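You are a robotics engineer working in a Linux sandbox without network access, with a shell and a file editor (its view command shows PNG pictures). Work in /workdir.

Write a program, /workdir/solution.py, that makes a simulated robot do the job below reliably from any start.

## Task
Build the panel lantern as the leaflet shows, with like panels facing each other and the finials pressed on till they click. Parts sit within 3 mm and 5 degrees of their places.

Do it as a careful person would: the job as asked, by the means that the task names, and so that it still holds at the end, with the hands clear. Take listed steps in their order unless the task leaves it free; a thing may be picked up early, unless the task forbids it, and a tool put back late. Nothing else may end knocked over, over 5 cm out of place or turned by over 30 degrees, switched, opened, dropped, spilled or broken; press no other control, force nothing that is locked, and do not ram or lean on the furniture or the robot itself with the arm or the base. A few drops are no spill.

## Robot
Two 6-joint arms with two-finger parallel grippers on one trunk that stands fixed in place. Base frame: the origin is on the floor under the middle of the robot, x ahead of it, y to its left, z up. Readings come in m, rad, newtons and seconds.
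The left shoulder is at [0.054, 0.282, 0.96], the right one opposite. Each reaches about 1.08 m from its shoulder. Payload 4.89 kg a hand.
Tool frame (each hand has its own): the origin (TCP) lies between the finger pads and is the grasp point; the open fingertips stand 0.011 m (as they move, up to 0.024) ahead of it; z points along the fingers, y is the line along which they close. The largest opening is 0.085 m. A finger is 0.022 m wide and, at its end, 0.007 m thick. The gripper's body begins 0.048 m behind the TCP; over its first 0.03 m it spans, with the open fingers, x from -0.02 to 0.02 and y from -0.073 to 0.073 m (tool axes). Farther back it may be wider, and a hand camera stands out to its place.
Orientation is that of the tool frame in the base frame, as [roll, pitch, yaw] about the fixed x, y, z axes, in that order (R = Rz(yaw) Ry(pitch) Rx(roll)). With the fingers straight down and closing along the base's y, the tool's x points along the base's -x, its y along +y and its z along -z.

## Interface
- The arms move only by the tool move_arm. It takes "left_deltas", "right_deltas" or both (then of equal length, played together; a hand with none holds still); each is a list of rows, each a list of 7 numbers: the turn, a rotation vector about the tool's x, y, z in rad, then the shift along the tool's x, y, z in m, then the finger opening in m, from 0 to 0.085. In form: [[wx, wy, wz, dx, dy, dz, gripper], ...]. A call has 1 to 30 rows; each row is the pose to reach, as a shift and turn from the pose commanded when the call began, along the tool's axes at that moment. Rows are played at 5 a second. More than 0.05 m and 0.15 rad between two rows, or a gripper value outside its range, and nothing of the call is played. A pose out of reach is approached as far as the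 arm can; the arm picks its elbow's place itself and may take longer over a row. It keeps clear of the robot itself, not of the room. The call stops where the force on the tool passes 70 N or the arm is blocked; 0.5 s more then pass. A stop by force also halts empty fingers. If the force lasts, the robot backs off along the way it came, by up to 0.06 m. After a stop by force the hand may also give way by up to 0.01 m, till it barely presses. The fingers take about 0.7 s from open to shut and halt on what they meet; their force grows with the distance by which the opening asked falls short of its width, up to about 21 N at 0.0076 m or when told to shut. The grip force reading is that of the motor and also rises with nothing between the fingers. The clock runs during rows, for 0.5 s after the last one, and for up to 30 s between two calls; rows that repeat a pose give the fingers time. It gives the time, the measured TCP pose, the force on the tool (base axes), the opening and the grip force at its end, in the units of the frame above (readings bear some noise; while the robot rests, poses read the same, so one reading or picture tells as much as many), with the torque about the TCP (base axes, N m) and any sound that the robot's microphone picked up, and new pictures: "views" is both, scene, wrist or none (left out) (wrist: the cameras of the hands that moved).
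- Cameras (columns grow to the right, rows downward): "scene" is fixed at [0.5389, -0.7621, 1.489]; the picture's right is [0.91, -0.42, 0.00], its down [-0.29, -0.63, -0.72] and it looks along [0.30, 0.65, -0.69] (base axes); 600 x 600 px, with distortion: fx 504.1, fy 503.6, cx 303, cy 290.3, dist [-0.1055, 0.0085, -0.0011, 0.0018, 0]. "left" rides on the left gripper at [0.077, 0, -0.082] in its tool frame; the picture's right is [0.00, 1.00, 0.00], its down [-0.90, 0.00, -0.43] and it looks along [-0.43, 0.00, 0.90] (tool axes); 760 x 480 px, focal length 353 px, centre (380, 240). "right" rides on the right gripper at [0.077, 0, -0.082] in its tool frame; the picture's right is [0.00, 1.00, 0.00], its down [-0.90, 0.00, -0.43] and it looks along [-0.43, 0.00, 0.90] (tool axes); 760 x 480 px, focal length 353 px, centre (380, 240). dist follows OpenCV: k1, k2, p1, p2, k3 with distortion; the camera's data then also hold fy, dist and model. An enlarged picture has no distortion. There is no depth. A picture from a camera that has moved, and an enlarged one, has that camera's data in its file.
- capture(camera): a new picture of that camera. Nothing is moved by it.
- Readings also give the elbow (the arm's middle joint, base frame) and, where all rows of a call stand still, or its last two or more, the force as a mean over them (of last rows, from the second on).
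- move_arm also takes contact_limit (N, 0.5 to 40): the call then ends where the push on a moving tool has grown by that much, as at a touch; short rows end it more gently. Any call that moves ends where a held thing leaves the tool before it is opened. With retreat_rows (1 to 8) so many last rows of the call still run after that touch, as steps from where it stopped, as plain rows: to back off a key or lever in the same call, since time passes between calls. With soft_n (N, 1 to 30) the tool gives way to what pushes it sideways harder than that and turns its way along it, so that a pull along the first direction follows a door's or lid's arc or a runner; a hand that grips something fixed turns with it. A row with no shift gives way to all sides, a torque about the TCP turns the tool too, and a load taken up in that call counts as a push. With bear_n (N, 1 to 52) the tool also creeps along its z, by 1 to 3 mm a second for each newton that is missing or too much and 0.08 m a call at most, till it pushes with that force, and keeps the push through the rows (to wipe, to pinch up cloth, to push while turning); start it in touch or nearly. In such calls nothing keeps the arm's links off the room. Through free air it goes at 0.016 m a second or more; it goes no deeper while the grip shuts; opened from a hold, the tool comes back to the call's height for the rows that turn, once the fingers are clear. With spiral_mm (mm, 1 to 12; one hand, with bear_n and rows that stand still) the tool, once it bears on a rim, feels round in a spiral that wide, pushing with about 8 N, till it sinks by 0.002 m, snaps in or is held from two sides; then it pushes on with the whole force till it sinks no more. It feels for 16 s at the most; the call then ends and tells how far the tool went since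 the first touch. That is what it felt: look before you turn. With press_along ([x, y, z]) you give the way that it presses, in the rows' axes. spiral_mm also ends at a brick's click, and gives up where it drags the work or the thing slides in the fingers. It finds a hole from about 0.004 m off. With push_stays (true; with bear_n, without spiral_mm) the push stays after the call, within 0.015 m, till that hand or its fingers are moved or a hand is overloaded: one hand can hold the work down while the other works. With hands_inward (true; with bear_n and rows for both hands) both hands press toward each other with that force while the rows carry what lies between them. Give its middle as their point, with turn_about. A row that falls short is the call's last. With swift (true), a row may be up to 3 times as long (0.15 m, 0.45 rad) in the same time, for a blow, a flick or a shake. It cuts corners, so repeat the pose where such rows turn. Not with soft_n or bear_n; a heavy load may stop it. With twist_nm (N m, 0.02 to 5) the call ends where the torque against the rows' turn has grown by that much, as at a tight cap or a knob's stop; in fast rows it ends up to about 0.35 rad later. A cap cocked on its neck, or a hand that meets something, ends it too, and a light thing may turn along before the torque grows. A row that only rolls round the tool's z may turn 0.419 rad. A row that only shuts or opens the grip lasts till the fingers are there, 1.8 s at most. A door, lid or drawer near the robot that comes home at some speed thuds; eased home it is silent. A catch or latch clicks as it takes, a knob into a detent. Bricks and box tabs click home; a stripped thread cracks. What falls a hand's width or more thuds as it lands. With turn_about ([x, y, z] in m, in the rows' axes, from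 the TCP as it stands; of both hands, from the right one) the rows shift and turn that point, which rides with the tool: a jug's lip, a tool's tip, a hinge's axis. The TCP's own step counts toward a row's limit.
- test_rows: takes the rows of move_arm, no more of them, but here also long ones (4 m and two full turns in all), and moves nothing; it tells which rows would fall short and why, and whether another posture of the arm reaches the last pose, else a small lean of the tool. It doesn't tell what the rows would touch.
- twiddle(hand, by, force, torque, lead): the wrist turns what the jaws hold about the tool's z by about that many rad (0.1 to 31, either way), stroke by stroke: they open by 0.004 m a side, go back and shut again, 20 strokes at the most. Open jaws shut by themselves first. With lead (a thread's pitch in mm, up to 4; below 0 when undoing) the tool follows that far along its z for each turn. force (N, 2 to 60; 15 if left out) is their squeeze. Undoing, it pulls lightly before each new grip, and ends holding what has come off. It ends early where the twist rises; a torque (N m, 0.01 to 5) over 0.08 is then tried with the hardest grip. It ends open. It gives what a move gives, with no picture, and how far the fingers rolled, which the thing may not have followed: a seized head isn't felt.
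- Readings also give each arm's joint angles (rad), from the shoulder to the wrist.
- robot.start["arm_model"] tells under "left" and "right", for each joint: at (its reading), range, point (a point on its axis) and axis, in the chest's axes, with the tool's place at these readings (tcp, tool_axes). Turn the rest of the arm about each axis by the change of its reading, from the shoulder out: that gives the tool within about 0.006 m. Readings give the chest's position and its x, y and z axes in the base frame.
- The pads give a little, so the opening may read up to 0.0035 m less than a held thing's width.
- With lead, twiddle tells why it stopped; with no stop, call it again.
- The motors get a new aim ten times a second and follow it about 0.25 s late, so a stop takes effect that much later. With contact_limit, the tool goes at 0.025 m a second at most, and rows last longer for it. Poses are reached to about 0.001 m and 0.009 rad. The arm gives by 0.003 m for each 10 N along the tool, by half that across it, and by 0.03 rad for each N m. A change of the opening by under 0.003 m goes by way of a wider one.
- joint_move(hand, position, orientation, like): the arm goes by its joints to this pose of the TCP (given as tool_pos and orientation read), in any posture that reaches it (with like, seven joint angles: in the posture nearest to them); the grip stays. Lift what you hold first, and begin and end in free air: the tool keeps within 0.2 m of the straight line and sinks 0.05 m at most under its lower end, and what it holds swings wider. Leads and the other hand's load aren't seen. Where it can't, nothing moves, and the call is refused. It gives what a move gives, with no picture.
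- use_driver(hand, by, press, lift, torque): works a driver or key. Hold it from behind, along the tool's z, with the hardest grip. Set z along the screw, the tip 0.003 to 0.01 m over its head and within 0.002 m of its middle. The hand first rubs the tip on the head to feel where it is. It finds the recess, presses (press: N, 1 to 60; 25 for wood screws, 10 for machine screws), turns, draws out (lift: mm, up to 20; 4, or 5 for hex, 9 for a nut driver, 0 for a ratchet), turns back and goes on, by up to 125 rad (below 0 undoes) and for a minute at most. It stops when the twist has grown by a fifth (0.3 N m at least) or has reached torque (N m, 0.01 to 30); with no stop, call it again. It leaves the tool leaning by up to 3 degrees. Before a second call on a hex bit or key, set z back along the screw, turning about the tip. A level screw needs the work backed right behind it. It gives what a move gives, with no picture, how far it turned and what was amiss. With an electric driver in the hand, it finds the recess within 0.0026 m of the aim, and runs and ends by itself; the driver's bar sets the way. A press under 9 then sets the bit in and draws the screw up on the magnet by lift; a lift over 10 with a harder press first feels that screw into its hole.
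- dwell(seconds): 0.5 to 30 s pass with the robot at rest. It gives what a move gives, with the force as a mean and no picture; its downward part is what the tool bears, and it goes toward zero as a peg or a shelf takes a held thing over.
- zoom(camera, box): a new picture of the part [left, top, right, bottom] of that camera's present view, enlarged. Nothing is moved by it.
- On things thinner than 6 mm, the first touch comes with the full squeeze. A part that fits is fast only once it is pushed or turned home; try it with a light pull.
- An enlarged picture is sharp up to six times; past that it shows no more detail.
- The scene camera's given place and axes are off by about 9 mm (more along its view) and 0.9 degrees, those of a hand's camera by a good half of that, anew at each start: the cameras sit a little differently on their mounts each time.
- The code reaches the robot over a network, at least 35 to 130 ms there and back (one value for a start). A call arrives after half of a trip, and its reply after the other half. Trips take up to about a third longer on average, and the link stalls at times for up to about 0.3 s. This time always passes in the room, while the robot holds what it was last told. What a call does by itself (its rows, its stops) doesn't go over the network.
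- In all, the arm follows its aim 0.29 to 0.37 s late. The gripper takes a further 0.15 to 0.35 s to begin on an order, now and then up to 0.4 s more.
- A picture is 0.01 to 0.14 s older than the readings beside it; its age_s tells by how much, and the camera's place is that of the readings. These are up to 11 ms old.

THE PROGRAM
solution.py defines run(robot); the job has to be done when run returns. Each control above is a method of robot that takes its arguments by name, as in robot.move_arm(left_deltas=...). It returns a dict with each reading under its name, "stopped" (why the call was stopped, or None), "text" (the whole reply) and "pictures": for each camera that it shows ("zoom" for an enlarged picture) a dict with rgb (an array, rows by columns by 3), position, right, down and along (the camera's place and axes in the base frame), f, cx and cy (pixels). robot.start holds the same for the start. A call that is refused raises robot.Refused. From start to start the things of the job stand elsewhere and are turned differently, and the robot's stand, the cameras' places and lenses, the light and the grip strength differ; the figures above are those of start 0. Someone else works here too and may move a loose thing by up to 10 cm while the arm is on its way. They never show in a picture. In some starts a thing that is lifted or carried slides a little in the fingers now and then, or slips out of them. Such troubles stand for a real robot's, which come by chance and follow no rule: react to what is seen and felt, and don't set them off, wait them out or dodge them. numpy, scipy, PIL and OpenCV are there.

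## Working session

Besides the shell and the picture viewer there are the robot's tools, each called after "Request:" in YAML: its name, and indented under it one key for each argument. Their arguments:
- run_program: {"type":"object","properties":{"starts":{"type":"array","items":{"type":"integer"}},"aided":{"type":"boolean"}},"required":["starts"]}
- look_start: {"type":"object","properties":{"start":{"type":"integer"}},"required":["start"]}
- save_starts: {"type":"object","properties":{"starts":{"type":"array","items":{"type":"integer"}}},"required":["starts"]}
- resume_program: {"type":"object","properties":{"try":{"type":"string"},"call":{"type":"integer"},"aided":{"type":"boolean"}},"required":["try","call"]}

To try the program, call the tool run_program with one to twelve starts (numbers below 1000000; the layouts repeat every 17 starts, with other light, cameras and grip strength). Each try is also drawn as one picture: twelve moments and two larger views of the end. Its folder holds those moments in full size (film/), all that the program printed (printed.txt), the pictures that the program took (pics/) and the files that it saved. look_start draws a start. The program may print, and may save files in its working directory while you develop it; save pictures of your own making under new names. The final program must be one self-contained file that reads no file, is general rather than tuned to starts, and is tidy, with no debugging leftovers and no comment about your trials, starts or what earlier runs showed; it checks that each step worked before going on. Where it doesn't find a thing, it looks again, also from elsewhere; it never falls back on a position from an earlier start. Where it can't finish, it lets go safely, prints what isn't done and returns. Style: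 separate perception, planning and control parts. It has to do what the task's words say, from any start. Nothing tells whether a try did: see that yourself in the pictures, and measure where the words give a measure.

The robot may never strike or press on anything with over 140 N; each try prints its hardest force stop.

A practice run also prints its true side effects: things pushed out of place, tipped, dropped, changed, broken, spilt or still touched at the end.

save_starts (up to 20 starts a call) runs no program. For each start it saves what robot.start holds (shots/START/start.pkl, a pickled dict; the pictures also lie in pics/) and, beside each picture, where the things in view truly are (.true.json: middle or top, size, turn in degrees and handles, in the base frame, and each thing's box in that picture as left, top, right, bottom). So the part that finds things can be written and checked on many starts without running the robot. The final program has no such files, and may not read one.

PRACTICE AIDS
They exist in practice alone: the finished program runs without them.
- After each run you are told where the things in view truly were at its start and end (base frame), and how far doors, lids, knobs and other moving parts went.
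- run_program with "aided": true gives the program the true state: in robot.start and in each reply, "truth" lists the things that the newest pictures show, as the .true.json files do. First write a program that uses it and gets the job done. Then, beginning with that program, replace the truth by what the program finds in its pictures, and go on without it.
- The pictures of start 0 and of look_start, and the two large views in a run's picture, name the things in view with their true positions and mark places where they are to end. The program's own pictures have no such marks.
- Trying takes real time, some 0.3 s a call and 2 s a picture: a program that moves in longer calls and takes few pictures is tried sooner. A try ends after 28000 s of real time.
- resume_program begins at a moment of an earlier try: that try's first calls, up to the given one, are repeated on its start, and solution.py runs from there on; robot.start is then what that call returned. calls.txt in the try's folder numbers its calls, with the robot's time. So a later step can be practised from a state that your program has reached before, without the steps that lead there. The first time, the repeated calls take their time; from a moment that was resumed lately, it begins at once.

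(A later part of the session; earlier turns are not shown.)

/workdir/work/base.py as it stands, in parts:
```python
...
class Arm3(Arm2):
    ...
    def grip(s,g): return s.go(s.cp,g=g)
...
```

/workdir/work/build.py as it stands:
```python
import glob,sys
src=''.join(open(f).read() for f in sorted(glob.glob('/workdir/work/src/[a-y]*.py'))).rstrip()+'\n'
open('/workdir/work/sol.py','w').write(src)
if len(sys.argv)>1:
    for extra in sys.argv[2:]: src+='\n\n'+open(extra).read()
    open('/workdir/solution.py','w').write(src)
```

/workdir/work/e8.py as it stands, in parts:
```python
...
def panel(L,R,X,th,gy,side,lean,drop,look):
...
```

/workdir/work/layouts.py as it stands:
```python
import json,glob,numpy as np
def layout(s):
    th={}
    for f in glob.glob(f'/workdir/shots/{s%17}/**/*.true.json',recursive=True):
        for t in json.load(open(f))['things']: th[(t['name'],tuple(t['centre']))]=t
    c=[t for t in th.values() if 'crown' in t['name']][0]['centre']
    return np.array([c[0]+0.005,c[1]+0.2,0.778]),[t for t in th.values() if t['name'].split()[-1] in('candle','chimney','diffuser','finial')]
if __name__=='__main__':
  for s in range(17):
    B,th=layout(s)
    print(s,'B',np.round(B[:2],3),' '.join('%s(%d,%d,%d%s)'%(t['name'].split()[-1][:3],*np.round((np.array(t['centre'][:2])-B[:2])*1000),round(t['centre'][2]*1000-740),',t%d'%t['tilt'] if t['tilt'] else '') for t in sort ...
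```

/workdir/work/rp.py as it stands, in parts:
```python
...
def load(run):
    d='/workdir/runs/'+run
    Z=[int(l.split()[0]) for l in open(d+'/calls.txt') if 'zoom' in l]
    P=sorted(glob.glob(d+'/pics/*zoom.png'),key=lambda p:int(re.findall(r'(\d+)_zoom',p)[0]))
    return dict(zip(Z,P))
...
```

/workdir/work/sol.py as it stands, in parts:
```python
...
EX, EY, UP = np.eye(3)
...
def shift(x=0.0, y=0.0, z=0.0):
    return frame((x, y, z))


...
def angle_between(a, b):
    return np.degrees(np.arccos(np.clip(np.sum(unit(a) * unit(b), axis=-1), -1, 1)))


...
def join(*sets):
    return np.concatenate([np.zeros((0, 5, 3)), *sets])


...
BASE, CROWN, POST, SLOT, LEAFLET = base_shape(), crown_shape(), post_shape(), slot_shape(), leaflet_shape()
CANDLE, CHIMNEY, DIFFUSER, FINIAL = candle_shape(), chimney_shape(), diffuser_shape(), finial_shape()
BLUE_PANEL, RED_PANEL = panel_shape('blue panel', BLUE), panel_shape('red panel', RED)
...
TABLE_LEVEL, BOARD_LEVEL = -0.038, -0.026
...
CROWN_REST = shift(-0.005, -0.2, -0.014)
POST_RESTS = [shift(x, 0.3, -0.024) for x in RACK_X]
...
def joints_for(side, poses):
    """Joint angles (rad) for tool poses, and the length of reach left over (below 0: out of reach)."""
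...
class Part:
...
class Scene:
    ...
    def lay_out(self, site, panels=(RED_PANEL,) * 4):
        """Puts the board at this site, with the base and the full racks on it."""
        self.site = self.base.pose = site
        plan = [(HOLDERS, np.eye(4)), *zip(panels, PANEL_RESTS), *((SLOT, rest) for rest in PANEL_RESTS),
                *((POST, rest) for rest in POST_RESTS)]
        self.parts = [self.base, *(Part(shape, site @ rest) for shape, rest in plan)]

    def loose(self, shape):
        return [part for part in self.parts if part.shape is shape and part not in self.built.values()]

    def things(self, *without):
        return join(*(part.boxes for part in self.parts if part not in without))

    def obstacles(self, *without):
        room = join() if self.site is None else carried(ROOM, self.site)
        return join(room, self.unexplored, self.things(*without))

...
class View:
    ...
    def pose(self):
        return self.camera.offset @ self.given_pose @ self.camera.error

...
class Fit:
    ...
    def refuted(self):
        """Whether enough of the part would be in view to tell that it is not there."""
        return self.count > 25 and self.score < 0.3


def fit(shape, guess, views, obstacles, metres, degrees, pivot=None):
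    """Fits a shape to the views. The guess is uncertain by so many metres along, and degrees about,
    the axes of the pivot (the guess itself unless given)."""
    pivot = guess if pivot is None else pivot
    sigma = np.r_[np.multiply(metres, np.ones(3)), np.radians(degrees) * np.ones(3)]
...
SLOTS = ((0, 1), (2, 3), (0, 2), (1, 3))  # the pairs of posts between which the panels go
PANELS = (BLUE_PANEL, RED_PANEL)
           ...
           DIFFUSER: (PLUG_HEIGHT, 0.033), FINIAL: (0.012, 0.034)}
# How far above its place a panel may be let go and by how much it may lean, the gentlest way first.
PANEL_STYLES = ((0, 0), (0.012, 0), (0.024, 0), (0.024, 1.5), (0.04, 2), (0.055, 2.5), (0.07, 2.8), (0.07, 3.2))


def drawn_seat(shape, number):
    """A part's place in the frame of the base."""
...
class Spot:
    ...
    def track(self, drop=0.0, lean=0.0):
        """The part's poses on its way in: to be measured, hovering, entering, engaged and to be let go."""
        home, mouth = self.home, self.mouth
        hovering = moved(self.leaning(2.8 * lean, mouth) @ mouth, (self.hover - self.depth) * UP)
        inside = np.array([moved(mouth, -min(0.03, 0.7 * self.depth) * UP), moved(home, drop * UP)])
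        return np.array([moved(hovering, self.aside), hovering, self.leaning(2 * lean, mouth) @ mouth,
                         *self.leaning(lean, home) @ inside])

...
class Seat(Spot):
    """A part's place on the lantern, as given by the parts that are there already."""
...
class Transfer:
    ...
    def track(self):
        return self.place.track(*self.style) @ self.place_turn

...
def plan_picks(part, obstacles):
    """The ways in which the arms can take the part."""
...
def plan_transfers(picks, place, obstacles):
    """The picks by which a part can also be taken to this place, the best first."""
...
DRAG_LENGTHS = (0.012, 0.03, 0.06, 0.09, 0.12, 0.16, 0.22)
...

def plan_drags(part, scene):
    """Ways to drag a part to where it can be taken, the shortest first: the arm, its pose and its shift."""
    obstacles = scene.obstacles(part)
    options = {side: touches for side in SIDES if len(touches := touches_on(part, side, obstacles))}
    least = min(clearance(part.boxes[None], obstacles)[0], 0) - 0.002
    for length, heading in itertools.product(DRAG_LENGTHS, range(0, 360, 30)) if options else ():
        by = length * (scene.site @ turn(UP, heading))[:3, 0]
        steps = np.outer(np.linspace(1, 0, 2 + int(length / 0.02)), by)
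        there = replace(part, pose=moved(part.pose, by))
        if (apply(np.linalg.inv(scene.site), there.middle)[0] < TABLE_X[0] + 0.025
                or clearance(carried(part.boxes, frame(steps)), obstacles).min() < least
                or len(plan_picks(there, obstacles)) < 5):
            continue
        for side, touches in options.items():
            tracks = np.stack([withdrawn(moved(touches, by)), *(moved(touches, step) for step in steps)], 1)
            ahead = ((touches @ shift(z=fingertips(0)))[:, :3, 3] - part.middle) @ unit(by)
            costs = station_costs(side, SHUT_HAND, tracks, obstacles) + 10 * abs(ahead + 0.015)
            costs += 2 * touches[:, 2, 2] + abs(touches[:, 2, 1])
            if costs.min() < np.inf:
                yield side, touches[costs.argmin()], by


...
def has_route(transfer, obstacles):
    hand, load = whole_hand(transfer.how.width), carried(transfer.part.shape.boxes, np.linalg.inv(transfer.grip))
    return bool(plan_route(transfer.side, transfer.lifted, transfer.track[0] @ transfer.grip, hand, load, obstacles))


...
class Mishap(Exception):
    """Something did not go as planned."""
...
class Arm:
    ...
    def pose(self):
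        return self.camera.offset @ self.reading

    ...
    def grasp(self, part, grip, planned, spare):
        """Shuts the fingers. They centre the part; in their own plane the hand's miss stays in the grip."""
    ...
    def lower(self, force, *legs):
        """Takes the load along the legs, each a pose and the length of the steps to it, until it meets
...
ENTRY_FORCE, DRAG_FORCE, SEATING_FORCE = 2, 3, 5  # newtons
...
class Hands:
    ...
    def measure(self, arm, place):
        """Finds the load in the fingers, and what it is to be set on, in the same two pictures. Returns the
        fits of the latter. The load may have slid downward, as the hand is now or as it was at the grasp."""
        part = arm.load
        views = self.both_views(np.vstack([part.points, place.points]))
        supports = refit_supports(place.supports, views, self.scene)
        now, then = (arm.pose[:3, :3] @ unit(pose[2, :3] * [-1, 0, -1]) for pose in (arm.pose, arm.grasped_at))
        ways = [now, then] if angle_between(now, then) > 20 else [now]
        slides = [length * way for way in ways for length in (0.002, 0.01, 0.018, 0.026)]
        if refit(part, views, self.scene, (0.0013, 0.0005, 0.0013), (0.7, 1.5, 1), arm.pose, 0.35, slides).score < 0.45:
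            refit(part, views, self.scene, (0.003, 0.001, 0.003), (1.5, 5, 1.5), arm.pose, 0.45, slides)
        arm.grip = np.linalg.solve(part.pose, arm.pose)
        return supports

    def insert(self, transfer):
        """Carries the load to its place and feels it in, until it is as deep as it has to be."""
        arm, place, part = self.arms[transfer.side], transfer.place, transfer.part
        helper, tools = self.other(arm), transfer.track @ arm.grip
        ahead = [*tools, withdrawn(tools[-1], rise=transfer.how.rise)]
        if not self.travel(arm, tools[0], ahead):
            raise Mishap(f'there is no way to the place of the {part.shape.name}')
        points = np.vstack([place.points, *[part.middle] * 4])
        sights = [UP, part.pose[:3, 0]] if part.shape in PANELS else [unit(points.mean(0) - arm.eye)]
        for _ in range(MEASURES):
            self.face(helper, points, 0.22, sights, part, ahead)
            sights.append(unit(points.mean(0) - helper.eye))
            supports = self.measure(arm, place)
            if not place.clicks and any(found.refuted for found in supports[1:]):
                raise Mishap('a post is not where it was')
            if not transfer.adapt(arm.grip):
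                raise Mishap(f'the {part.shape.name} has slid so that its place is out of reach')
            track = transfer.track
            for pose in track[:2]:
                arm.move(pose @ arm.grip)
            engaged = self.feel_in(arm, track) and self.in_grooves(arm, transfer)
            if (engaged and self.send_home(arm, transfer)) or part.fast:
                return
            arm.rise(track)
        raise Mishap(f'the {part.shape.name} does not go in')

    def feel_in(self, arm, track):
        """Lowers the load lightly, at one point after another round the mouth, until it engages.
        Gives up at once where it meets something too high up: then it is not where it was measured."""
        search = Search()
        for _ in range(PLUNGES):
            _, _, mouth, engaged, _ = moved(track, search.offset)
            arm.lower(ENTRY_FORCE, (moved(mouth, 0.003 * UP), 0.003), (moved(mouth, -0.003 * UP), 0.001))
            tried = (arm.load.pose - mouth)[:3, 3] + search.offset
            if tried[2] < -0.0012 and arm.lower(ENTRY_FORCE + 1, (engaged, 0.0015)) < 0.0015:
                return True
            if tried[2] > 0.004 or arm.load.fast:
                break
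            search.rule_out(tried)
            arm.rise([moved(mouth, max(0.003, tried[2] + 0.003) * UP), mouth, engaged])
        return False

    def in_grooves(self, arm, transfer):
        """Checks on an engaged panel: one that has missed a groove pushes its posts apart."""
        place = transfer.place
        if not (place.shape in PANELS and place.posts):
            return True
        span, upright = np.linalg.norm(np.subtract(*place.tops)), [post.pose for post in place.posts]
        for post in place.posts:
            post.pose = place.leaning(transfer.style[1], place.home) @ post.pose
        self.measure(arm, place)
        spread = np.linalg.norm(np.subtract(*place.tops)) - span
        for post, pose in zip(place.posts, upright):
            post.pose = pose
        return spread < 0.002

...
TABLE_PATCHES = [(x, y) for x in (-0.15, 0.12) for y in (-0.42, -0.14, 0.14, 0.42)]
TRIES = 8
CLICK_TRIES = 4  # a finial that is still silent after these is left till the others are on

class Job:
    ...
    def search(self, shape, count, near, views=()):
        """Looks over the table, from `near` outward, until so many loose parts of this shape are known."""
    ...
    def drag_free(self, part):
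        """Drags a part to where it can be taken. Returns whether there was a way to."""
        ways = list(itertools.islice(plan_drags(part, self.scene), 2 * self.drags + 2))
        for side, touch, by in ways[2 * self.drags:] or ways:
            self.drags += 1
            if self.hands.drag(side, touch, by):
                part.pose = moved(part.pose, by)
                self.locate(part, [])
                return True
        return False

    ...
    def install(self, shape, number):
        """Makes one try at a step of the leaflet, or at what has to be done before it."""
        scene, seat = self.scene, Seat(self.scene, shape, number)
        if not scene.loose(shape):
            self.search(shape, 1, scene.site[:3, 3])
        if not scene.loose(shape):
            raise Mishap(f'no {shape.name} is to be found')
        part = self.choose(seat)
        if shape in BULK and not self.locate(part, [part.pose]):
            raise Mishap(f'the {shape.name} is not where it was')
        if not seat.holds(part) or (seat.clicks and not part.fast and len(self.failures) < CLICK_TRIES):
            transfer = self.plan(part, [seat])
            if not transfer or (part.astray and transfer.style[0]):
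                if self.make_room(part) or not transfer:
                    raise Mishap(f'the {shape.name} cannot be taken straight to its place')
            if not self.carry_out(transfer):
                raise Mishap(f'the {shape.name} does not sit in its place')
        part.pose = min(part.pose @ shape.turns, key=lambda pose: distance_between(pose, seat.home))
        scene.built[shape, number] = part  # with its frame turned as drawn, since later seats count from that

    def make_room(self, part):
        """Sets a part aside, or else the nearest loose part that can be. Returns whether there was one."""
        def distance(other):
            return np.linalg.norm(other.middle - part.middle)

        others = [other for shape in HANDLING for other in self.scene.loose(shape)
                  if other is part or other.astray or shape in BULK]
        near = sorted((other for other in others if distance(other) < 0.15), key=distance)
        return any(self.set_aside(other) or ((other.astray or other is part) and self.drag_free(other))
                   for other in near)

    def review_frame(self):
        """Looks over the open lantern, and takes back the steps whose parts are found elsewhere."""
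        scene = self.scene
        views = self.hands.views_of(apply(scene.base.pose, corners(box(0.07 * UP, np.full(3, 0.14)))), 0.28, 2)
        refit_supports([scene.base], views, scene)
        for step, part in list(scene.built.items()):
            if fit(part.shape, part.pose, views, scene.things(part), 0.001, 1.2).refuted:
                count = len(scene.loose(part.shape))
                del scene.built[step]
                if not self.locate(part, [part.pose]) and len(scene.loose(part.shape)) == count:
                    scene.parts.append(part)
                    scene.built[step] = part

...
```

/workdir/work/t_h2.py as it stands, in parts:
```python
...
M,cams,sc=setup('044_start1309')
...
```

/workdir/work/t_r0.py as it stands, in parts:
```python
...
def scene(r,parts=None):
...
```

```bash
cd /workdir/runs; grep -h " sl-\?[0-7] " 0[23]*/log.txt | sed -e 's/  */ /g' -e "s/{'contact_limit': \([0-9]*\)}/c\1/" -e "s/('load', array(.*\]))/L/" | grep "w2\.[0-9] " | cut -c1-150 | sort -t'l' -k3 | head -50; cd ../work; cat >> t_h2.py <<'E'
for pan in sc.loose(RED_PANEL)[:3]:
  obs=sc.obstacles(pan)
  ts=plan_transfers(plan_picks(pan,obs),seat,obs); print(pan.pose[:3,3]*1000)
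  for t in ts[:6]:
    print(t.side,'%.2f'%t.cost,t.style,'tilt %.0f'%angle_between(t.grip[:3,2],-UP),t.grip[:3,3]*1000,has_route(t,obs),np.degrees(joints_for(t.side,np.array([t.lifted,t.track[0]@t.grip]))[0]).round().tolist())
E
python3 t_h2.py | tail -21
```

```text
1426.7 #560 l 7 rows [ 48.5 53.6 225.1] e [ 0.8 -0.5 6.7] 0.48 F [-0.1 0. 0.4] w2.4 sl1 c2 L stopped in row 4 (left hand): touch; the commanded pose n
 402.6 #161 l 1 rows [ 52.6 52.4 224.9] e [ 0.8 -0.5 -0. ] 0.20 F [ 0.1 0.2 -0.2] w2.3 sl2 L 
 413.2 #168 l 2 rows [ 43.8 42. 273.6] e [-0.3 -0.1 -0.4] 0.35 F [ 0.9 -0.4 -0.5] w2.6 sl2 L 
1415.2 #554 l 1 rows [ 47.6 53.1 225.5] e [ 0.3 -0.7 -0. ] 0.69 F [-0.2 0.1 -0.2] w2.4 sl2 L 
1427.9 #561 l 1 rows [ 47.6 54.3 228.7] e [-0.1 0.2 0.7] 0.48 F [-1. -0.4 -1. ] w2.4 sl2 L 
 421.9 #170 l 19 rows [ 48.4 42. 216.4] e [-0.6 -0. 0.8] 0.16 F [ 1. -0.2 0.9] w2.6 sl2 c3 L 
1402.8 #547 l 1 rows [ 48.5 53.5 225.5] e [ 0.4 -0.1 -0.3] 0.34 F [-0.1 0.3 0.6] w2.4 sl3 L 
1412.1 #552 l 3 rows [ 47.4 53.9 224.9] e [0. 0.5 0.5] 0.69 F [ 0.4 -0.1 -0.2] w2.4 sl3 L 
1418.2 #556 l 1 rows [ 47.3 53.5 225.3] e [-0.2 -0.4 -0.3] 0.64 F [ 0.2 -0.3 -0.2] w2.4 sl3 L 
1425.3 #559 l 4 rows [ 48. 54.4 225.6] e [0.4 0.4 1.2] 0.48 F [-0.2 0. -0.2] w2.4 sl3 L 
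1401.6 #546 l 15 rows [ 48.4 53.4 222.6] e [ 0.3 -0.2 4.2] 0.32 F [ 0.2 -0.4 1.2] w2.4 sl3 c2 L stopped in row 14 (left hand): touch; the commanded po
 401.4 #160 l 15 rows [ 52.9 53.5 221.9] e [1.1 0.6 3.2] 0.20 F [-0.9 0.1 0.4] w2.3 sl3 c2 L stopped in row 14 (left hand): touch; the commanded pose 
 466.3 #207 l 18 rows [ 45.2 28.1 201.9] e [-0.4 0.3 -1.1] 0.47 F [ 2.2 0.5 -0.9] w2.6 sl3 c3 L 
1423.4 #558 l 18 rows [ 47.8 54. 205.4] e [-0.5 0.3 13.6] 1.31 F [-1.3 0.5 -0.4] w2.4 sl3 c3 L stopped in row 11 (left hand): touch; the commanded pos
1410.5 #551 l 18 rows [ 47.7 52.6 209.8] e [-0.4 -0.4 18. ] 1.94 F [0.9 0.2 0.1] w2.4 sl3 c3 L stopped in row 9 (left hand): touch; the commanded pose
 406.1 #163 l 1 rows [ 51. 51.5 224.2] e [-0.5 -1.4 -0.5] 0.20 F [-0.6 -0.1 -0.3] w2.3 sl4 L 
 409.5 #165 l 1 rows [ 51.6 53.7 224.7] e [ 0.3 0.3 -0. ] 0.17 F [ 0.2 0.2 -0.4] w2.3 sl4 L 
1405.8 #549 l 1 rows [ 47.8 53.7 225.4] e [ 0.2 0. -0.2] 0.34 F [-0.1 0.2 -0.4] w2.4 sl4 L 
 429.7 #174 l 12 rows [ 48.5 201.6 152.4] e [ 0.5 -0.9 -0.3] 0.30 F [ 0.7 0.7 -0.8] w2.1 sl4 c10 L 
 404.9 #162 l 7 rows [ 51.4 52.6 220. ] e [-0.1 -0.3 1.3] 0.20 F [0.3 0.4 0. ] w2.3 sl4 c2 L 
 408.4 #164 l 7 rows [ 51.5 53.7 220. ] e [0.2 0.3 1.3] 0.20 F [-0.3 0.1 -0.3] w2.3 sl4 c2 L 
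 435.7 #176 l 15 rows [ 51.7 54.2 218.9] e [-0. 0.6 -0. ] 0.48 F [ 1.5 -1. -0.2] w2.3 sl4 c2 L 
1420.6 #557 l 7 rows [ 47.3 54.3 218.8] e [-0.3 0.3 0.4] 0.64 F [ 0.2 0.1 -0.9] w2.4 sl4 c2 L 
1417.0 #555 l 7 rows [ 46.7 54.2 222.6] e [-0.8 0.3 4.2] 0.63 F [0.5 0.7 0.4] w2.4 sl4 c2 L stopped in row 6 (left hand): touch; the commanded pose no
1414.0 #553 l 7 rows [ 46.8 54. 222.5] e [-0.5 0.2 4.1] 0.66 F [-0.7 0. 0.3] w2.4 sl4 c2 L stopped in row 6 (left hand): touch; the commanded pose now
1404.6 #548 l 7 rows [ 47.8 54.1 222.5] e [0.2 0.4 4.1] 0.34 F [0. 0.4 1. ] w2.4 sl4 c2 L stopped in row 6 (left hand): touch; the commanded pose now 
 427.4 #173 l 15 rows [ 51.8 41.8 158.2] e [0.7 0.3 0.1] 0.12 F [ 0. -0.6 -0.4] w2.6 sl4 c5 L 
 397.6 #165 l 2 rows [ 58.9 11.7 265.5] e [-0.4 0.2 -0. ] 0.11 F [-0.5 0.1 0.1] w2.3 sl5 L 
 437.6 #184 l 2 rows [ 58.7 26.9 274.6] e [-0.6 0.4 -0.5] 0.20 F [ 0.7 0.2 -0.4] w2.1 sl5 L 
 950.2 #342 l 1 rows [ 48. 54.2 210. ] e [ 0.6 -0.1 0.2] 1.04 F [-0.5 -0.1 -0.3] w2.5 sl5 L 
 411.9 #166 l 7 rows [ 51. 52.6 218.8] e [0.2 0. 0.1] 0.20 F [ 0.3 -0.4 -0.8] w2.3 sl5 c2 L 
 440.2 #177 l 18 rows [ 50.7 53.6 192.8] e [0.7 0. 0.8] 0.27 F [ 0.1 1. -0.7] w2.3 sl5 c3 L 
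 469.9 #210 l 8 rows [ 46.6 28. 173.1] e [-0. 0. -0.] 0.21 F [ 2.1 -0.7 -0.2] w2.6 sl5 c5 L 
 400.6 #159 l 1 rows [ 46.7 54.8 240.9] e [-0. -0.2 0.1] 0.38 F [-0.7 0.5 0.4] w2.6 sl6 L 
 457.7 #189 l 2 rows [ 59.9 14.4 279.7] e [0.7 0.2 0.4] 0.33 F [-0.3 -0.7 -0.9] w2.5 sl6 L 
 946.7 #340 l 1 rows [ 47.8 54.1 210.1] e [ 0.1 -0.1 0.1] 0.70 F [ 0.6 -0.3 -0.7] w2.5 sl6 L 
 953.8 #344 l 1 rows [ 47.3 54.8 209.5] e [-0.1 0.3 -0.3] 1.04 F [-0.2 0.9 0.6] w2.5 sl6 L 
 957.3 #346 l 1 rows [ 47.6 54. 209.5] e [ 0.2 -0.5 -0.3] 1.04 F [ 0.6 0.3 -1.1] w2.5 sl6 L 
 961.3 #348 l 1 rows [ 47.8 54.7 210.3] e [0.4 0.2 0.5] 1.36 F [ 0.6 -0.8 0.4] w2.5 sl6 L 
1408.1 #550 l 7 rows [ 47. 52.8 218.4] e [-0.4 -0.6 0. ] 0.34 F [-0.4 0.4 -0.1] w2.4 sl6 c2 L 
 945.5 #339 l 15 rows [ 47.9 54.2 206.3] e [ 0.2 -0. 2.5] 0.77 F [ 0.5 0.1 -0.3] w2.5 sl6 c2 L stopped in row 16 (left hand): touch; the commanded pos
 956.1 #345 l 7 rows [ 47.7 54. 205.6] e [ 0.3 -0.5 1.8] 1.21 F [-0.2 0. 0.4] w2.5 sl6 c2 L stopped in row 8 (left hand): touch; the commanded pose no
 399.1 #162 l 18 rows [ 47.8 41.9 216.3] e [ 0.5 -0.3 0.8] 0.27 F [ 0.2 -0.4 -0.6] w2.2 sl6 c3 L 
 399.5 #160 l 18 rows [ 48.2 41.4 215.6] e [-0.3 -0.1 0.4] 0.12 F [ 0.3 0. -0.6] w2.6 sl6 c3 L 
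 407.5 #161 l 18 rows [ 48.4 55. 205.8] e [ 0.7 0.3 -0.8] 0.39 F [ 1.3 -0.9 0.8] w2.6 sl6 c3 L 
 444.8 #180 l 9 rows [ 51.6 54. 157.4] e [ 0.3 0.2 -0.1] 0.15 F [-0.1 -0.1 -0.8] w2.3 sl6 c5 L 
 398.0 #159 l 2 rows [ 47.3 53.4 250.6] e [0.4 0.4 0.3] 0.39 F [-0.2 -0.8 -0.4] w2.3 sl7 L 
 753.9 #297 l 12 rows [-37.4 27.2 283.7] e [-0.8 -2.3 0.5] 0.21 F [-0.2 0.4 -1.2] w2.5 sl7 L 
 965.1 #350 l 1 rows [ 47.1 54. 209.7] e [-0.3 -0.5 -0.1] 1.63 F [-0.6 -0.1 0.3] w2.5 sl7 L 
 968.8 #352 l 1 rows [ 47.2 54.2 209.9] e [-0.2 -0.3 0.1] 1.98 F [-0.1 0.3 -0.5] w2.5 sl7 L 
[768.9 189.3 750.7]
right 9.68 (0.055, 2.5) tilt 76 [-54.5   0.  109.5] True [[14.0, 65.0, 63.0, 173.0, 20.0, -43.0], [-0.0, 65.0, 33.0, 104.0, 14.0, -91.0]]
right 9.72 (0.04, 2) tilt 76 [-54.5   0.  117.5] True [[14.0, 65.0, 63.0, 172.0, 20.0, -43.0], [-0.0, 66.0, 31.0, 101.0, 14.0, -91.0]]
right 9.74 (0.055, 2.5) tilt 76 [-54.5   0.   99.5] True [[14.0, 66.0, 62.0, 174.0, 20.0, -43.0], [-0.0, 66.0, 33.0, 105.0, 14.0, -91.0]]
left 9.75 (0.055, 2.5) tilt 76 [-54.5   0.  109.5] True [[-16.0, 46.0, 78.0, 76.0, 21.0, 41.0], [-0.0, 65.0, 33.0, 104.0, 14.0, 89.0]]
left 9.79 (0.04, 2) tilt 76 [-54.5   0.  117.5] True [[-16.0, 45.0, 78.0, 75.0, 21.0, 41.0], [-0.0, 66.0, 30.0, 101.0, 14.0, 89.0]]
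left 9.81 (0.055, 2.5) tilt 76 [-54.5   0.   99.5] True [[-16.0, 46.0, 78.0, 77.0, 21.0, 41.0], [-0.0, 66.0, 33.0, 105.0, 14.0, 89.0]]
[833.9 189.3 750.7]
left 9.78 (0.055, 2.5) tilt 76 [-54.5   0.  109.5] True [[-14.0, 54.0, 63.0, 72.0, 20.0, 43.0], [-0.0, 65.0, 33.0, 104.0, 14.0, 89.0]]
left 9.82 (0.04, 2) tilt 76 [-54.5   0.  117.5] True [[-14.0, 53.0, 62.0, 71.0, 20.0, 43.0], [-0.0, 66.0, 30.0, 101.0, 14.0, 89.0]]
left 9.84 (0.055, 2.5) tilt 76 [-54.5   0.   99.5] True [[-14.0, 54.0, 63.0, 73.0, 20.0, 43.0], [-0.0, 66.0, 33.0, 105.0, 14.0, 89.0]]
left 10.15 (0.07, 3.2) tilt 71 [-54.2   0.   89.2] True [[-14.0, 53.0, 66.0, 84.0, 23.0, 53.0], [0.0, 65.0, 35.0, 109.0, 19.0, 91.0]]
left 10.16 (0.04, 2) tilt 76 [-54.5   0.  124.5] True [[-14.0, 53.0, 62.0, 70.0, 20.0, 43.0], [-0.0, 65.0, 30.0, 100.0, 14.0, 89.0]]
left 10.16 (0.055, 2.5) tilt 71 [-54.2   0.  101.2] True [[-14.0, 52.0, 66.0, 83.0, 23.0, 53.0], [0.0, 65.0, 32.0, 105.0, 19.0, 91.0]]
[898.9 189.3 750.7]
left 9.91 (0.055, 2.5) tilt 76 [-54.5   0.  109.5] True [[-13.0, 64.0, 43.0, 64.0, 19.0, 46.0], [-0.0, 65.0, 33.0, 104.0, 14.0, 89.0]]
left 9.96 (0.055, 2.5) tilt 76 [-54.5   0.   99.5] True [[-13.0, 64.0, 43.0, 65.0, 19.0, 46.0], [-0.0, 66.0, 33.0, 105.0, 14.0, 89.0]]
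left 9.96 (0.04, 2) tilt 76 [-54.5   0.  117.5] True [[-13.0, 63.0, 43.0, 64.0, 19.0, 46.0], [-0.0, 66.0, 30.0, 101.0, 14.0, 89.0]]
left 10.18 (0.07, 3.2) tilt 71 [-54.2   0.   89.2] True [[-13.0, 63.0, 47.0, 77.0, 23.0, 55.0], [0.0, 65.0, 35.0, 109.0, 19.0, 91.0]]
left 10.20 (0.055, 2.5) tilt 71 [-54.2   0.  101.2] True [[-13.0, 62.0, 47.0, 76.0, 23.0, 55.0], [0.0, 65.0, 32.0, 105.0, 19.0, 91.0]]
left 10.22 (0.07, 2.8) tilt 71 [-54.2   0.   89.2] True [[-13.0, 63.0, 47.0, 77.0, 23.0, 55.0], [0.0, 65.0, 34.0, 107.0, 19.0, 91.0]]
```

```bash
cd /workdir/work; cat > t_h3.py <<'E'
import re,glob,numpy as np,collections
S=collections.defaultdict(list)
for f in sorted(glob.glob('../runs/0[23]*/log.txt')+glob.glob('../runs/04*/log.txt')):
    if int(f.split('/')[2][:3])<27: continue
    tag=None; inm=False; cur={}
    L=open(f).read().split('\n'); i=0
    for i,l in enumerate(L):
        m=re.search(r'> install (\w+)',l)
        if m: tag=m.group(1)
        if '> measure' in l and tag in('blue','red','crown'):
            kind=('groove' if 'in_grooves' in L[i-1] else 'hover')+(' crown' if tag=='crown' else ' panel')
            sc=[]
            for k in L[i+1:i+20]:
                if '#' in k or '> ' in k or '< ' in k: break
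                m=re.search(r'fit \d+ post \[.*?\] ([\d.]+)/(\d+)',k)
                if m: sc.append((float(m.group(1)),int(m.group(2))))
            for a,b in zip(sc[::2],sc[1::2]):
                best=b if b[0]>a[0]+.05 and b[1]>.5*a[1] else a
                S[kind].append((*best,f.split('/')[2],l.split()[0]))
for k,v in S.items():
    a=np.array([x[:2] for x in v]); print(k,len(a),'count pct',np.percentile(a[:,1],[1,5,25,50]))
    for lo,hi in((0,25),(25,60),(60,999)):
        s=a[(a[:,1]>lo)&(a[:,1]<=hi),0]
        if len(s): print('  ',lo,hi,len(s),np.histogram(s,[0,.3,.35,.4,.45,.5,.55,.6,.7,1.01])[0])
    print('  ',[x for x in v if x[0]<.52 and x[1]>60][:40])
E
python3 t_h3.py
cat > t_h4.py <<'E'
from sol import *
import time
np.set_printoptions(suppress=True,precision=1,linewidth=200)
for x,y in ((0.919,0),(0.87,0),(0.82,-0.1),(0.78,0)):
  for k in range(4):
    sc=Scene(); S=shift(x,y,0.777); sc.unexplored=join(); sc.lay_out(S,(RED_PANEL,RED_PANEL,BLUE_PANEL,BLUE_PANEL))
    sc.parts+= [Part(CROWN,S@CROWN_REST),Part(LEAFLET,S@shift(0.15,0,TABLE_LEVEL)),Part(CHIMNEY,S.copy())]
    ps=sc.loose(POST); keep=ps.pop(1)
    for j in range(4):
        if j!=k: p=ps.pop(); p.pose=S@drawn_seat(POST,j); sc.built[POST,j]=p
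    out=[]
    for astray in (False,True):
        keep.astray=astray; obs=sc.obstacles(keep)
        ts=plan_transfers(plan_picks(keep,obs),Seat(sc,POST,k),obs)
        out.append([(t.side,round(t.cost,1),round(angle_between(t.grip[:3,2],-UP)),round(t.grip[2,3]*1000)) for t in ts[:2]])
    print(x,y,k,out)
E
python3 t_h4.py; python3 layouts.py 2>/dev/null | head -20
```

```text
hover panel 286 count pct [ 72.  77. 123. 158.]
   60 999 286 [  0   1   0   0   3   0   4  21 257]
   [(0.49, 89, '033_start306', '936.9'), (0.48, 161, '033_start306', '993.7'), (0.46, 99, '033_start306', '1041.7'), (0.34, 76, '033_start306', '1435.6')]
hover crown 116 count pct [ 48.15  53.75  82.75 104.  ]
   25 60 11 [ 0  0  0  0  0  0  0  0 11]
   60 999 105 [  0   0   0   0   0   0   1   2 102]
   []
groove panel 240 count pct [105.68 122.   146.   162.  ]
   60 999 240 [  0   0   0   0   0   0   0   6 234]
   []
0.919 0 0 [[], []]
0.919 0 1 [[], []]
0.919 0 2 [[('left', np.float64(0.4), 25, 126), ('left', np.float64(0.5), 40, 125)], [('left', np.float64(0.4), 25, 126), ('left', np.float64(0.5), 40, 125)]]
0.919 0 3 [[('left', np.float64(0.4), 25, 126), ('left', np.float64(0.4), 40, 125)], [('left', np.float64(0.4), 25, 126), ('left', np.float64(0.4), 40, 125)]]
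0.87 0 0 [[('left', np.float64(2.3), 25, 101), ('right', np.float64(2.3), 55, 122)], [('left', np.float64(2.3), 25, 101), ('right', np.float64(2.3), 55, 122)]]
0.87 0 1 [[('left', np.float64(1.3), 40, 125), ('left', np.float64(1.7), 40, 125)], [('left', np.float64(1.3), 40, 125), ('left', np.float64(1.7), 40, 125)]]
0.87 0 2 [[('left', np.float64(0.4), 25, 126), ('left', np.float64(0.5), 40, 125)], [('left', np.float64(0.4), 25, 126), ('left', np.float64(0.5), 40, 125)]]
0.87 0 3 [[('left', np.float64(0.4), 25, 126), ('left', np.float64(0.4), 40, 125)], [('left', np.float64(0.4), 25, 126), ('left', np.float64(0.4), 40, 125)]]
0.82 -0.1 0 [[('right', np.float64(0.5), 25, 126), ('right', np.float64(0.6), 40, 125)], [('right', np.float64(0.5), 25, 126), ('right', np.float64(0.6), 40, 125)]]
0.82 -0.1 1 [[('left', np.float64(0.7), 25, 126), ('left', np.float64(0.7), 40, 125)], [('left', np.float64(0.7), 25, 126), ('left', np.float64(0.7), 40, 125)]]
0.82 -0.1 2 [[('right', np.float64(0.4), 25, 126), ('left', np.float64(0.4), 25, 126)], [('right', np.float64(0.4), 25, 126), ('left', np.float64(0.4), 25, 126)]]
0.82 -0.1 3 [[('left', np.float64(0.4), 25, 126), ('right', np.float64(0.4), 25, 126)], [('left', np.float64(0.4), 25, 126), ('right', np.float64(0.4), 25, 126)]]
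0.78 0 0 [[('left', np.float64(0.5), 25, 126), ('right', np.float64(0.7), 40, 125)], [('left', np.float64(0.5), 25, 126), ('right', np.float64(0.7), 40, 125)]]
0.78 0 1 [[('left', np.float64(0.4), 25, 126), ('left', np.float64(0.4), 25, 126)], [('left', np.float64(0.4), 25, 126), ('left', np.float64(0.4), 25, 126)]]
0.78 0 2 [[('left', np.float64(0.4), 25, 126), ('left', np.float64(0.4), 25, 126)], [('left', np.float64(0.4), 25, 126), ('left', np.float64(0.4), 25, 126)]]
0.78 0 3 [[('left', np.float64(0.3), 25, 126), ('left', np.float64(0.3), 25, 126)], [('left', np.float64(0.3), 25, 126), ('left', np.float64(0.3), 25, 126)]]
0 B [0.919 0.   ] can(-214,177,27,t25) fin(-191,-346,24) fin(-153,-36,24) fin(-78,-338,24) fin(-9,-319,24) chi(-212,-474,25,t90) dif(-24,-451,20,t7)
1 B [0.869 0.   ] can(-214,-78,27,t25) fin(-108,50,24) fin(-131,-255,24) fin(-143,67,24) fin(150,-271,10,t89) chi(-187,-307,49) dif(-124,-403,25)
2 B [0.869 0.   ] can(-136,83,33) fin(-223,233,12) fin(-228,10,12) fin(-241,-377,12) fin(-99,-362,24) chi(-231,-428,25,t90) dif(53,-368,25)
3 B [0.869 0.05 ] can(-221,64,21) fin(-184,-4,24) fin(-185,-56,24) fin(-181,-338,24) fin(-136,-312,24) chi(-223,-230,37) dif(22,-370,25)
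4 B [ 0.869 -0.1  ] can(-232,-329,21) fin(-160,-48,24) fin(-137,-317,24) fin(-151,77,24) fin(-189,-107,24) chi(-120,-436,37) dif(27,-352,25)
5 B [0.869 0.1  ] can(-191,-279,33) fin(-54,136,24) fin(-218,-397,12) fin(-220,-157,12) fin(-65,-425,12) chi(-44,-364,49) dif(63,-380,25)
6 B [0.869 0.   ] can(-211,-192,28,t30) fin(-213,-339,12) fin(-161,108,24) fin(-139,38,24) fin(-193,-437,12) chi(-143,-88,49) dif(-18,-400,25)
7 B [0.869 0.   ] can(-227,234,21) fin(138,-107,12) fin(-231,-82,12) fin(-151,27,24) fin(-223,-31,12) chi(-145,-141,49) dif(25,-446,21,t8)
8 B [0.869 0.1  ] can(-168,87,33) fin(107,-57,12) fin(-127,-85,24) fin(8,-303,24) fin(-15,-406,24) chi(-190,-103,49) dif(-142,-382,25)
9 B [ 0.869 -0.1  ] can(-229,296,21) fin(-216,-67,10,t89) fin(-104,-442,12) fin(-141,56,24) fin(-137,-22,24) chi(-134,-105,49) dif(68,-414,25,t12)
10 B [0.869 0.   ] can(-190,-248,33) fin(-245,39,12) fin(-125,-282,24) fin(-166,-107,24) fin(87,-313,24) chi(-226,-184,43,t15) dif(-5,-444,21,t8)
11 B [0.919 0.   ] can(-191,165,33) fin(-232,-198,12) fin(-127,-182,24) fin(-218,-124,12) fin(-190,-41,24) chi(-136,-402,49) dif(34,-425,23,t11)
12 B [0.869 0.   ] can(-231,30,21) fin(-136,-142,24) fin(-56,130,24) fin(-228,-70,12) fin(-214,-292,10,t87) chi(-223,-436,26,t90) dif(9,-406,25)
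13 B [ 0.869 -0.05 ] can(-223,-2,21) fin(-60,112,24) fin(-169,-402,24) fin(-142,-448,12) fin(-106,-82,24) chi(-181,-334,49) dif(-2,-442,21,t8)
14 B [0.869 0.05 ] can(-127,-236,33) fin(-152,-405,24) fin(-113,-100,24) fin(-206,-91,12) fin(119,-224,12) chi(-194,-349,49) dif(-38,-362,25)
15 B [0.869 0.05 ] can(-146,93,33) fin(-20,114,24) fin(53,-351,24) fin(-117,-337,24) fin(-176,-76,24) chi(-159,-485,26,t90) dif(-37,-423,23,t12)
16 B [0.869 0.1  ] can(-216,-221,27,t23) fin(-228,-157,12) fin(-127,16,24) fin(-189,42,24) fin(-211,-303,12) chi(-50,-442,42,t15) dif(-166,-395,25)
```

```bash
cd /workdir/work; python3 - <<'E'
def sub(f,a,b):
    s=open('src/'+f).read(); assert s.count(a)==1,(f,a,s.count(a)); open('src/'+f,'w').write(s.replace(a,b))
sub('e1_grasps.py','''# How far above its place a panel may be let go and by how much it may lean, the gentlest way first.
PANEL_STYLES = ((0, 0), (0.012, 0), (0.024, 0), (0.024, 1.5), (0.04, 2), (0.055, 2.5), (0.07, 2.8), (0.07, 3.2))''',
'''# How far above its place a panel may be let go and by how much it may lean, the gentlest way first.
# The lean stays within the play of the posts, or they would bind on the panel.
PANEL_STYLES = ((0, 0), (0.012, 0), (0.024, 0), (0.024, 1.5), (0.04, 2), (0.055, 2.3), (0.07, 2.3))''')
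sub('d1_views.py','''        return self.count > 25 and self.score < 0.3
''','''        return self.count > 25 and self.score < 0.3

    @property
    def doubtful(self):
        """The same for a post: it shows well where it stands, and other wood lends it some score where not."""
        return self.count > 25 and self.score < 0.52
''')
sub('f2_hands.py','''            supports = self.measure(arm, place)
            if not place.clicks and any(found.refuted for found in supports[1:]):
                raise Mishap('a post is not where it was')
''','''            if not self.measure(arm, place):
                raise Mishap('a post is not where it was')
''')
sub('f2_hands.py','''        """Finds the load in the fingers, and what it is to be set on, in the same two pictures. Returns the
        fits of the latter. The load may have slid downward, as the hand is now or as it was at the grasp."""''',
'''        """Finds the load in the fingers, and what it is to be set on, in the same two pictures. The load may
        have slid downward, as the hand is now or as it was at the grasp. Returns whether the posts stand."""''')
sub('f2_hands.py','''        return supports

''','''        return place.clicks or not any(found.doubtful for found in supports[1:])

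''')
sub('f2_hands.py','''        self.measure(arm, place)
        spread =''','''        standing = self.measure(arm, place)
        spread =''')
sub('f2_hands.py','return spread < 0.002','return standing and spread < 0.002')
sub('f2_hands.py','''            if tried[2] < -0.0012 and arm.lower(ENTRY_FORCE + 1, (engaged, 0.0015)) < 0.0015:
                return True
''','''            if tried[2] < -0.0012 and self.engage(arm, mouth, engaged):
                return True
''')
sub('f2_hands.py','''    def in_grooves(self''','''    def engage(self, arm, mouth, engaged):
        """Lowers a load that has found the mouth, and returns whether it got deep enough. A panel that rubs when
        it is well in gets a second push, since drawing it back may take a post along."""
        left = arm.lower(ENTRY_FORCE + 1, (engaged, 0.0015))
        if left >= 0.0015 and arm.load.shape in PANELS and (mouth - arm.load.pose)[2, 3] > 0.01:
            left = arm.lower(ENTRY_FORCE + 1, (engaged, 0.0015))
        return left < 0.0015

    def in_grooves(self''')
sub('e1_grasps.py','''def plan_drags(part, scene):
    """Ways to drag a part to where it can be taken, the shortest first: the arm, its pose and its shift."""''',
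'''def plan_drags(part, scene, lengths):
    """Ways to drag a part by one of the lengths to where it can be taken: the arm, its pose and its shift."""''')
sub('e1_grasps.py','itertools.product(DRAG_LENGTHS, range','itertools.product(lengths, range')
sub('g_job.py','''        """Drags a part to where it can be taken. Returns whether there was a way to."""
        ways = list(itertools.islice(plan_drags(part, self.scene), 2 * self.drags + 2))
''','''        """Drags a part to where it can be taken. Returns whether there was a way to. A part lags behind
        the fingers, so the shortest drag is not tried again while there are longer ones."""
        lengths = np.roll(DRAG_LENGTHS, -min(self.drags, 1))
        ways = list(itertools.islice(plan_drags(part, self.scene, lengths), 2 * self.drags + 2))
''')
sub('g_job.py','TRIES = 8\n','TRIES = 14\n')
sub('g_job.py','''                if self.make_room(part) or not transfer:''','''                if self.release_front_post(part, number) or self.make_room(part) or not transfer:''')
sub('g_job.py','''    def make_room(self, part):''','''    def release_front_post(self, part, number):
        """Where a back post cannot be set past the one in front of it, that one counts as loose again, unless it
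        holds a panel. Returns whether it does so now."""
        built = self.scene.built
        if part.shape is not POST or part.astray or any(shape in PANELS and number + 2 in SLOTS[k] for shape, k in built):
            return False
        return built.pop((POST, number + 2), None) is not None

    def make_room(self, part):''')
sub('g_job.py','''            if fit(part.shape, part.pose, views, scene.things(part), 0.001, 1.2).refuted:
''','''            found = fit(part.shape, part.pose, views, scene.things(part), 0.001, 1.2)
            if found.doubtful if part.shape is POST else found.refuted:
''')
E
python3 build.py; awk 'length>120' sol.py; python3 t_h2.py | head -28; grep -n "^SURE" src/*.py; grep -n "class Part" -B1 -A12 src/c2_scene.py; grep -n "def loose" -A4 src/c2_scene.py
grep -h -A14 "> review_frame" ../runs/03*/log.txt | grep -c . ; python3 - <<'E'
import re,glob,numpy as np
v=[]
for f in glob.glob('/workdir/runs/0[234]*/log.txt'):
    L=open(f).read().split('\n')
    for i,l in enumerate(L):
        if '> review_frame' in l:
            for k in L[i+1:i+30]:
                if '> install' in k or '> inspect' in k: break
                m=re.search(r'fit \d+ post \[.*?\] ([\d.]+)/(\d+)',k)
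                if m: v.append((float(m.group(1)),int(m.group(2))))
a=np.array(v); print(len(a),np.histogram(a[a[:,1]>25,0],[0,.3,.35,.4,.45,.5,.55,.6,.7,1.01])[0])
E
```

```text
        if part.shape is not POST or part.astray or any(shape in PANELS and number + 2 in SLOTS[k] for shape, k in built):
[768.9 189.3 750.7]
right 9.72 (0.04, 2) tilt 76 [-54.5   0.  117.5] [29.   7.3  6.4  6.6  8.3]
left 9.79 (0.04, 2) tilt 76 [-54.5   0.  117.5] [28.6  6.9  6.   6.2  7.9]
right 9.89 (0.04, 2) tilt 76 [-54.5   0.  117.5] [29.   7.3  6.4  6.6  8.3]
right 9.91 (0.055, 2.3) tilt 76 [-54.5   0.  109.5] [31.3 10.3  8.7  8.5  9.5]
[833.9 189.3 750.7]
left 9.82 (0.04, 2) tilt 76 [-54.5   0.  117.5] [28.6  6.9  6.   6.2  7.9]
left 10.01 (0.055, 2.3) tilt 76 [-54.5   0.  109.5] [31.1  9.9  8.3  8.1  9. ]
left 10.06 (0.055, 2.3) tilt 76 [-54.5   0.   99.5] [31.1 10.3  8.7  8.5  9. ]
left 10.16 (0.04, 2) tilt 76 [-54.5   0.  124.5] [28.1  6.4  5.6  5.8  7.8]
[898.9 189.3 750.7]
left 9.96 (0.04, 2) tilt 76 [-54.5   0.  117.5] [28.6  6.9  6.   6.2  7.9]
left 10.14 (0.055, 2.3) tilt 76 [-54.5   0.  109.5] [31.1  9.9  8.3  8.1  9. ]
left 10.18 (0.055, 2.3) tilt 76 [-54.5   0.   99.5] [31.1 10.3  8.7  8.5  9. ]
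left 10.32 (0.04, 2) tilt 76 [-54.5   0.  124.5] [28.1  6.4  5.6  5.8  7.8]
[963.9 189.2 750.8]
left 14.61 (0.07, 2.3) tilt 65 [-53.6   0.   91.1] [27.9  6.3  4.7  4.3  5.5]
left 14.65 (0.07, 2.3) tilt 65 [-53.6   0.   91.1] [27.9  6.3  4.7  4.3  5.5]
(0, 0) [  5.3 -16.3 -11.4  -7.3  -1.6]
(0.012, 0) [  5.3 -16.3 -11.4  -7.3  -1.8]
(0.024, 0) [  5.3 -16.3 -11.4  -7.3  -2.2]
(0.024, 1.5) [20.1 -1.5 -0.8  0.3  3.5]
(0.04, 2) [25.   3.4  2.6  2.8  5.2]
(0.055, 2.3) [27.9  6.3  4.7  4.3  6.1]
(0.07, 2.3) [27.9  6.3  4.7  4.3  5.5]
[[  0.9  65.1  30.  103.5  25.1 -87.9]
 [  0.9  73.   14.2  95.5  25.1 -88. ]
 [  0.9  75.7  12.3  94.4  25.1 -88. ]
src/d2_survey.py:130:SURE = 0.5  # the least score of a fit that is believed
5-@dataclass(eq=False)
6:class Part:
7-    shape: Shape
8-    pose: np.ndarray
9-    astray: bool = False  # whether it has fallen, and lies by chance
10-    fast: bool = False  # whether it has clicked home
11-
12-    @property
13-    def boxes(self):
14-        return carried(self.shape.boxes, self.pose)
15-
16-    @property
17-    def middle(self):
18-        return apply(self.pose, UP * self.shape.height / 2)
47:    def loose(self, shape):
48-        return [part for part in self.parts if part.shape is shape and part not in self.built.values()]
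49-
50-    def things(self, *without):
51-        return join(*(part.boxes for part in self.parts if part not in without))
2591
385 [  1   0   0   0   0   0   1  19 364]
```

```bash
cd /workdir/work; python3 - <<'E'
def sub(f,a,b):
    s=open('src/'+f).read(); assert s.count(a)==1,(f,a,s.count(a)); open('src/'+f,'w').write(s.replace(a,b))
sub('g_job.py','''        built = self.scene.built
        if part.shape is not POST or part.astray or any(shape in PANELS and number + 2 in SLOTS[k] for shape, k in built):
            return False
        return built.pop((POST, number + 2), None) is not None
''','''        built, front = self.scene.built, number + 2
        if part.shape is not POST or part.astray or any(shape in PANELS and front in SLOTS[k] for shape, k in built):
            return False
        return built.pop((POST, front), None) is not None
''')
E
python3 build.py; awk 'length>120' sol.py
cat > t_h5.py <<'E'
from sol import *
import pickle
np.set_printoptions(suppress=True,precision=1,linewidth=200)
for r in ('034_start317','034_start323','034_start334','034_start340'):
    D=pickle.load(open('../runs/%s/dev.pkl'%r,'rb')); S=D['site']; leaf=[p for n,p in D['parts'] if n=='leaflet']
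    print(r,S[:3,3]*1000,[(l[:3,3]-S[:3,3])*1000 for l in leaf])
    sc=Scene(); sc.unexplored=join(); sc.lay_out(S)
    sc.parts+= [Part(CROWN,S@CROWN_REST),Part(CHIMNEY,S.copy())]+[Part(LEAFLET,l) for l in leaf]
    for k in range(4):
        p=sc.loose(POST)[0]; p.pose=S@drawn_seat(POST,k); sc.built[POST,k]=p
    seat=Seat(sc,BLUE_PANEL,0)
    for pan in sc.loose(RED_PANEL):
        obs=sc.obstacles(pan)
        ts=plan_transfers(plan_picks(pan,obs),seat,obs)
        for t in ts[:2]:
            print('  ',round(pan.pose[0,3]*1000),t.side,'%.2f'%t.cost,t.style,'tilt %.0f'%angle_between(t.grip[:3,2],-UP),t.grip[:3,3]*1000,joints_for(t.side,t.track@t.grip)[1]*1000,has_route(t,obs))
    for k in (0,1):
        far=sc.built.pop((POST,k)); keep=far.pose; far.pose=S@POST_RESTS[0]; near=sc.built.pop((POST,k+2))
        for p in (near,far):
            obs=sc.obstacles(p); ts=plan_transfers(plan_picks(p,obs),Seat(sc,POST,k),obs)
            print('   post',k,[(t.side,round(float(t.cost),1),has_route(t,obs)) for t in ts[:3]])
        far.pose=keep; sc.built[POST,k]=far; sc.built[POST,k+2]=near
E
python3 t_h5.py
```

```text
034_start317 [919.1   0.1 776.4] [array([186.9, -21.6, -31.7])]
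   770 right 9.91 (0.04, 2) tilt 76 [-54.5   0.  117.5] [28.5  6.8  5.9  6.1  7.6] True
   770 left 9.97 (0.04, 2) tilt 76 [-54.5   0.  117.5] [28.1  6.4  5.5  5.7  7.3] True
   835 left 10.00 (0.04, 2) tilt 76 [-54.5   0.  117.5] [28.1  6.4  5.5  5.7  7.3] True
   835 left 10.19 (0.055, 2.3) tilt 76 [-54.5   0.  109.5] [31.2  9.4  7.8  7.6  8.4] True
   900 left 10.16 (0.04, 2) tilt 76 [-54.5   0.  117.5] [28.1  6.4  5.5  5.7  7.3] True
   900 left 10.33 (0.055, 2.3) tilt 76 [-54.5   0.  109.5] [31.2  9.4  7.8  7.6  8.4] True
   post 0 [('right', 0.5, True), ('right', 0.7, True), ('right', 0.9, True)]
   post 0 []
   post 1 [('left', 0.5, True), ('left', 0.9, True), ('left', 1.0, True)]
   post 1 []
034_start323 [918.4  -0.1 776. ] [array([ 177.4, -142.2,  -32.5])]
   769 right 9.61 (0.04, 2) tilt 76 [-54.5   0.  117.5] [29.3  7.6  6.7  6.9  8.5] True
   769 right 9.77 (0.04, 2) tilt 76 [-54.5   0.  117.5] [29.3  7.6  6.7  6.9  8.5] True
   834 left 9.85 (0.04, 2) tilt 76 [-54.5   0.  117.5] [28.5  6.8  6.   6.1  7.7] True
   834 left 10.05 (0.055, 2.3) tilt 76 [-54.5   0.  109.5] [31.2  9.9  8.2  8.   8.9] True
   899 left 10.00 (0.04, 2) tilt 76 [-54.5   0.  117.5] [28.5  6.8  6.   6.1  7.7] True
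   899 left 10.18 (0.055, 2.3) tilt 76 [-54.5   0.  109.5] [31.2  9.9  8.2  8.   8.9] True
   964 left 14.78 (0.07, 2.3) tilt 65 [-53.6   0.   91.1] [27.9  6.3  4.6  4.2  5.4] True
   964 left 14.82 (0.07, 2.3) tilt 65 [-53.6   0.   91.1] [27.9  6.3  4.6  4.2  5.4] True
   post 0 [('right', 0.5, True), ('right', 0.7, True), ('right', 0.9, True)]
   post 0 []
   post 1 [('left', 0.5, True), ('left', 0.9, True), ('left', 1.0, True)]
   post 1 []
034_start334 [919.5  -0.3 776.2] [array([188.2, -21.7, -32.7])]
   770 left 10.01 (0.04, 2) tilt 76 [-54.5   0.  117.5] [28.   6.3  5.5  5.6  7.2] True
   770 left 10.20 (0.055, 2.3) tilt 76 [-54.5   0.  109.5] [31.1  9.4  7.7  7.5  8.4] True
   835 left 10.03 (0.04, 2) tilt 76 [-54.5   0.  117.5] [28.   6.3  5.5  5.6  7.2] True
   835 left 10.23 (0.055, 2.3) tilt 76 [-54.5   0.  109.5] [31.1  9.4  7.7  7.5  8.4] True
   900 left 10.18 (0.04, 2) tilt 76 [-54.5   0.  117.5] [28.   6.3  5.5  5.6  7.2] True
   900 left 10.36 (0.055, 2.3) tilt 76 [-54.5   0.  109.5] [31.1  9.4  7.7  7.5  8.4] True
   post 0 [('right', 0.5, True), ('right', 0.7, True), ('right', 0.9, True)]
   post 0 []
   post 1 [('left', 0.5, True), ('left', 0.9, True), ('left', 1.0, True)]
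   post 1 []
034_start340 [918.5  -0.1 777.2] [array([ 177.3, -142.2,  -32.6])]
   769 right 9.71 (0.04, 2) tilt 76 [-54.5   0.  117.5] [29.   7.3  6.5  6.7  8.3] True
   769 right 9.87 (0.04, 2) tilt 76 [-54.5   0.  117.5] [29.   7.3  6.5  6.7  8.3] True
   834 left 9.96 (0.04, 2) tilt 76 [-54.5   0.  117.5] [28.2  6.5  5.7  5.9  7.6] True
   834 left 10.13 (0.055, 2.3) tilt 76 [-54.5   0.  109.5] [31.3  9.6  8.   7.7  8.7] True
   899 left 10.11 (0.04, 2) tilt 76 [-54.5   0.  117.5] [28.2  6.5  5.7  5.9  7.6] True
   899 left 10.27 (0.055, 2.3) tilt 76 [-54.5   0.  109.5] [31.3  9.6  8.   7.7  8.7] True
   post 0 [('right', 0.5, True), ('right', 0.7, True), ('right', 0.9, True)]
   post 0 []
   post 1 [('left', 0.5, True), ('left', 0.9, True), ('left', 1.0, True)]
   post 1 []
```

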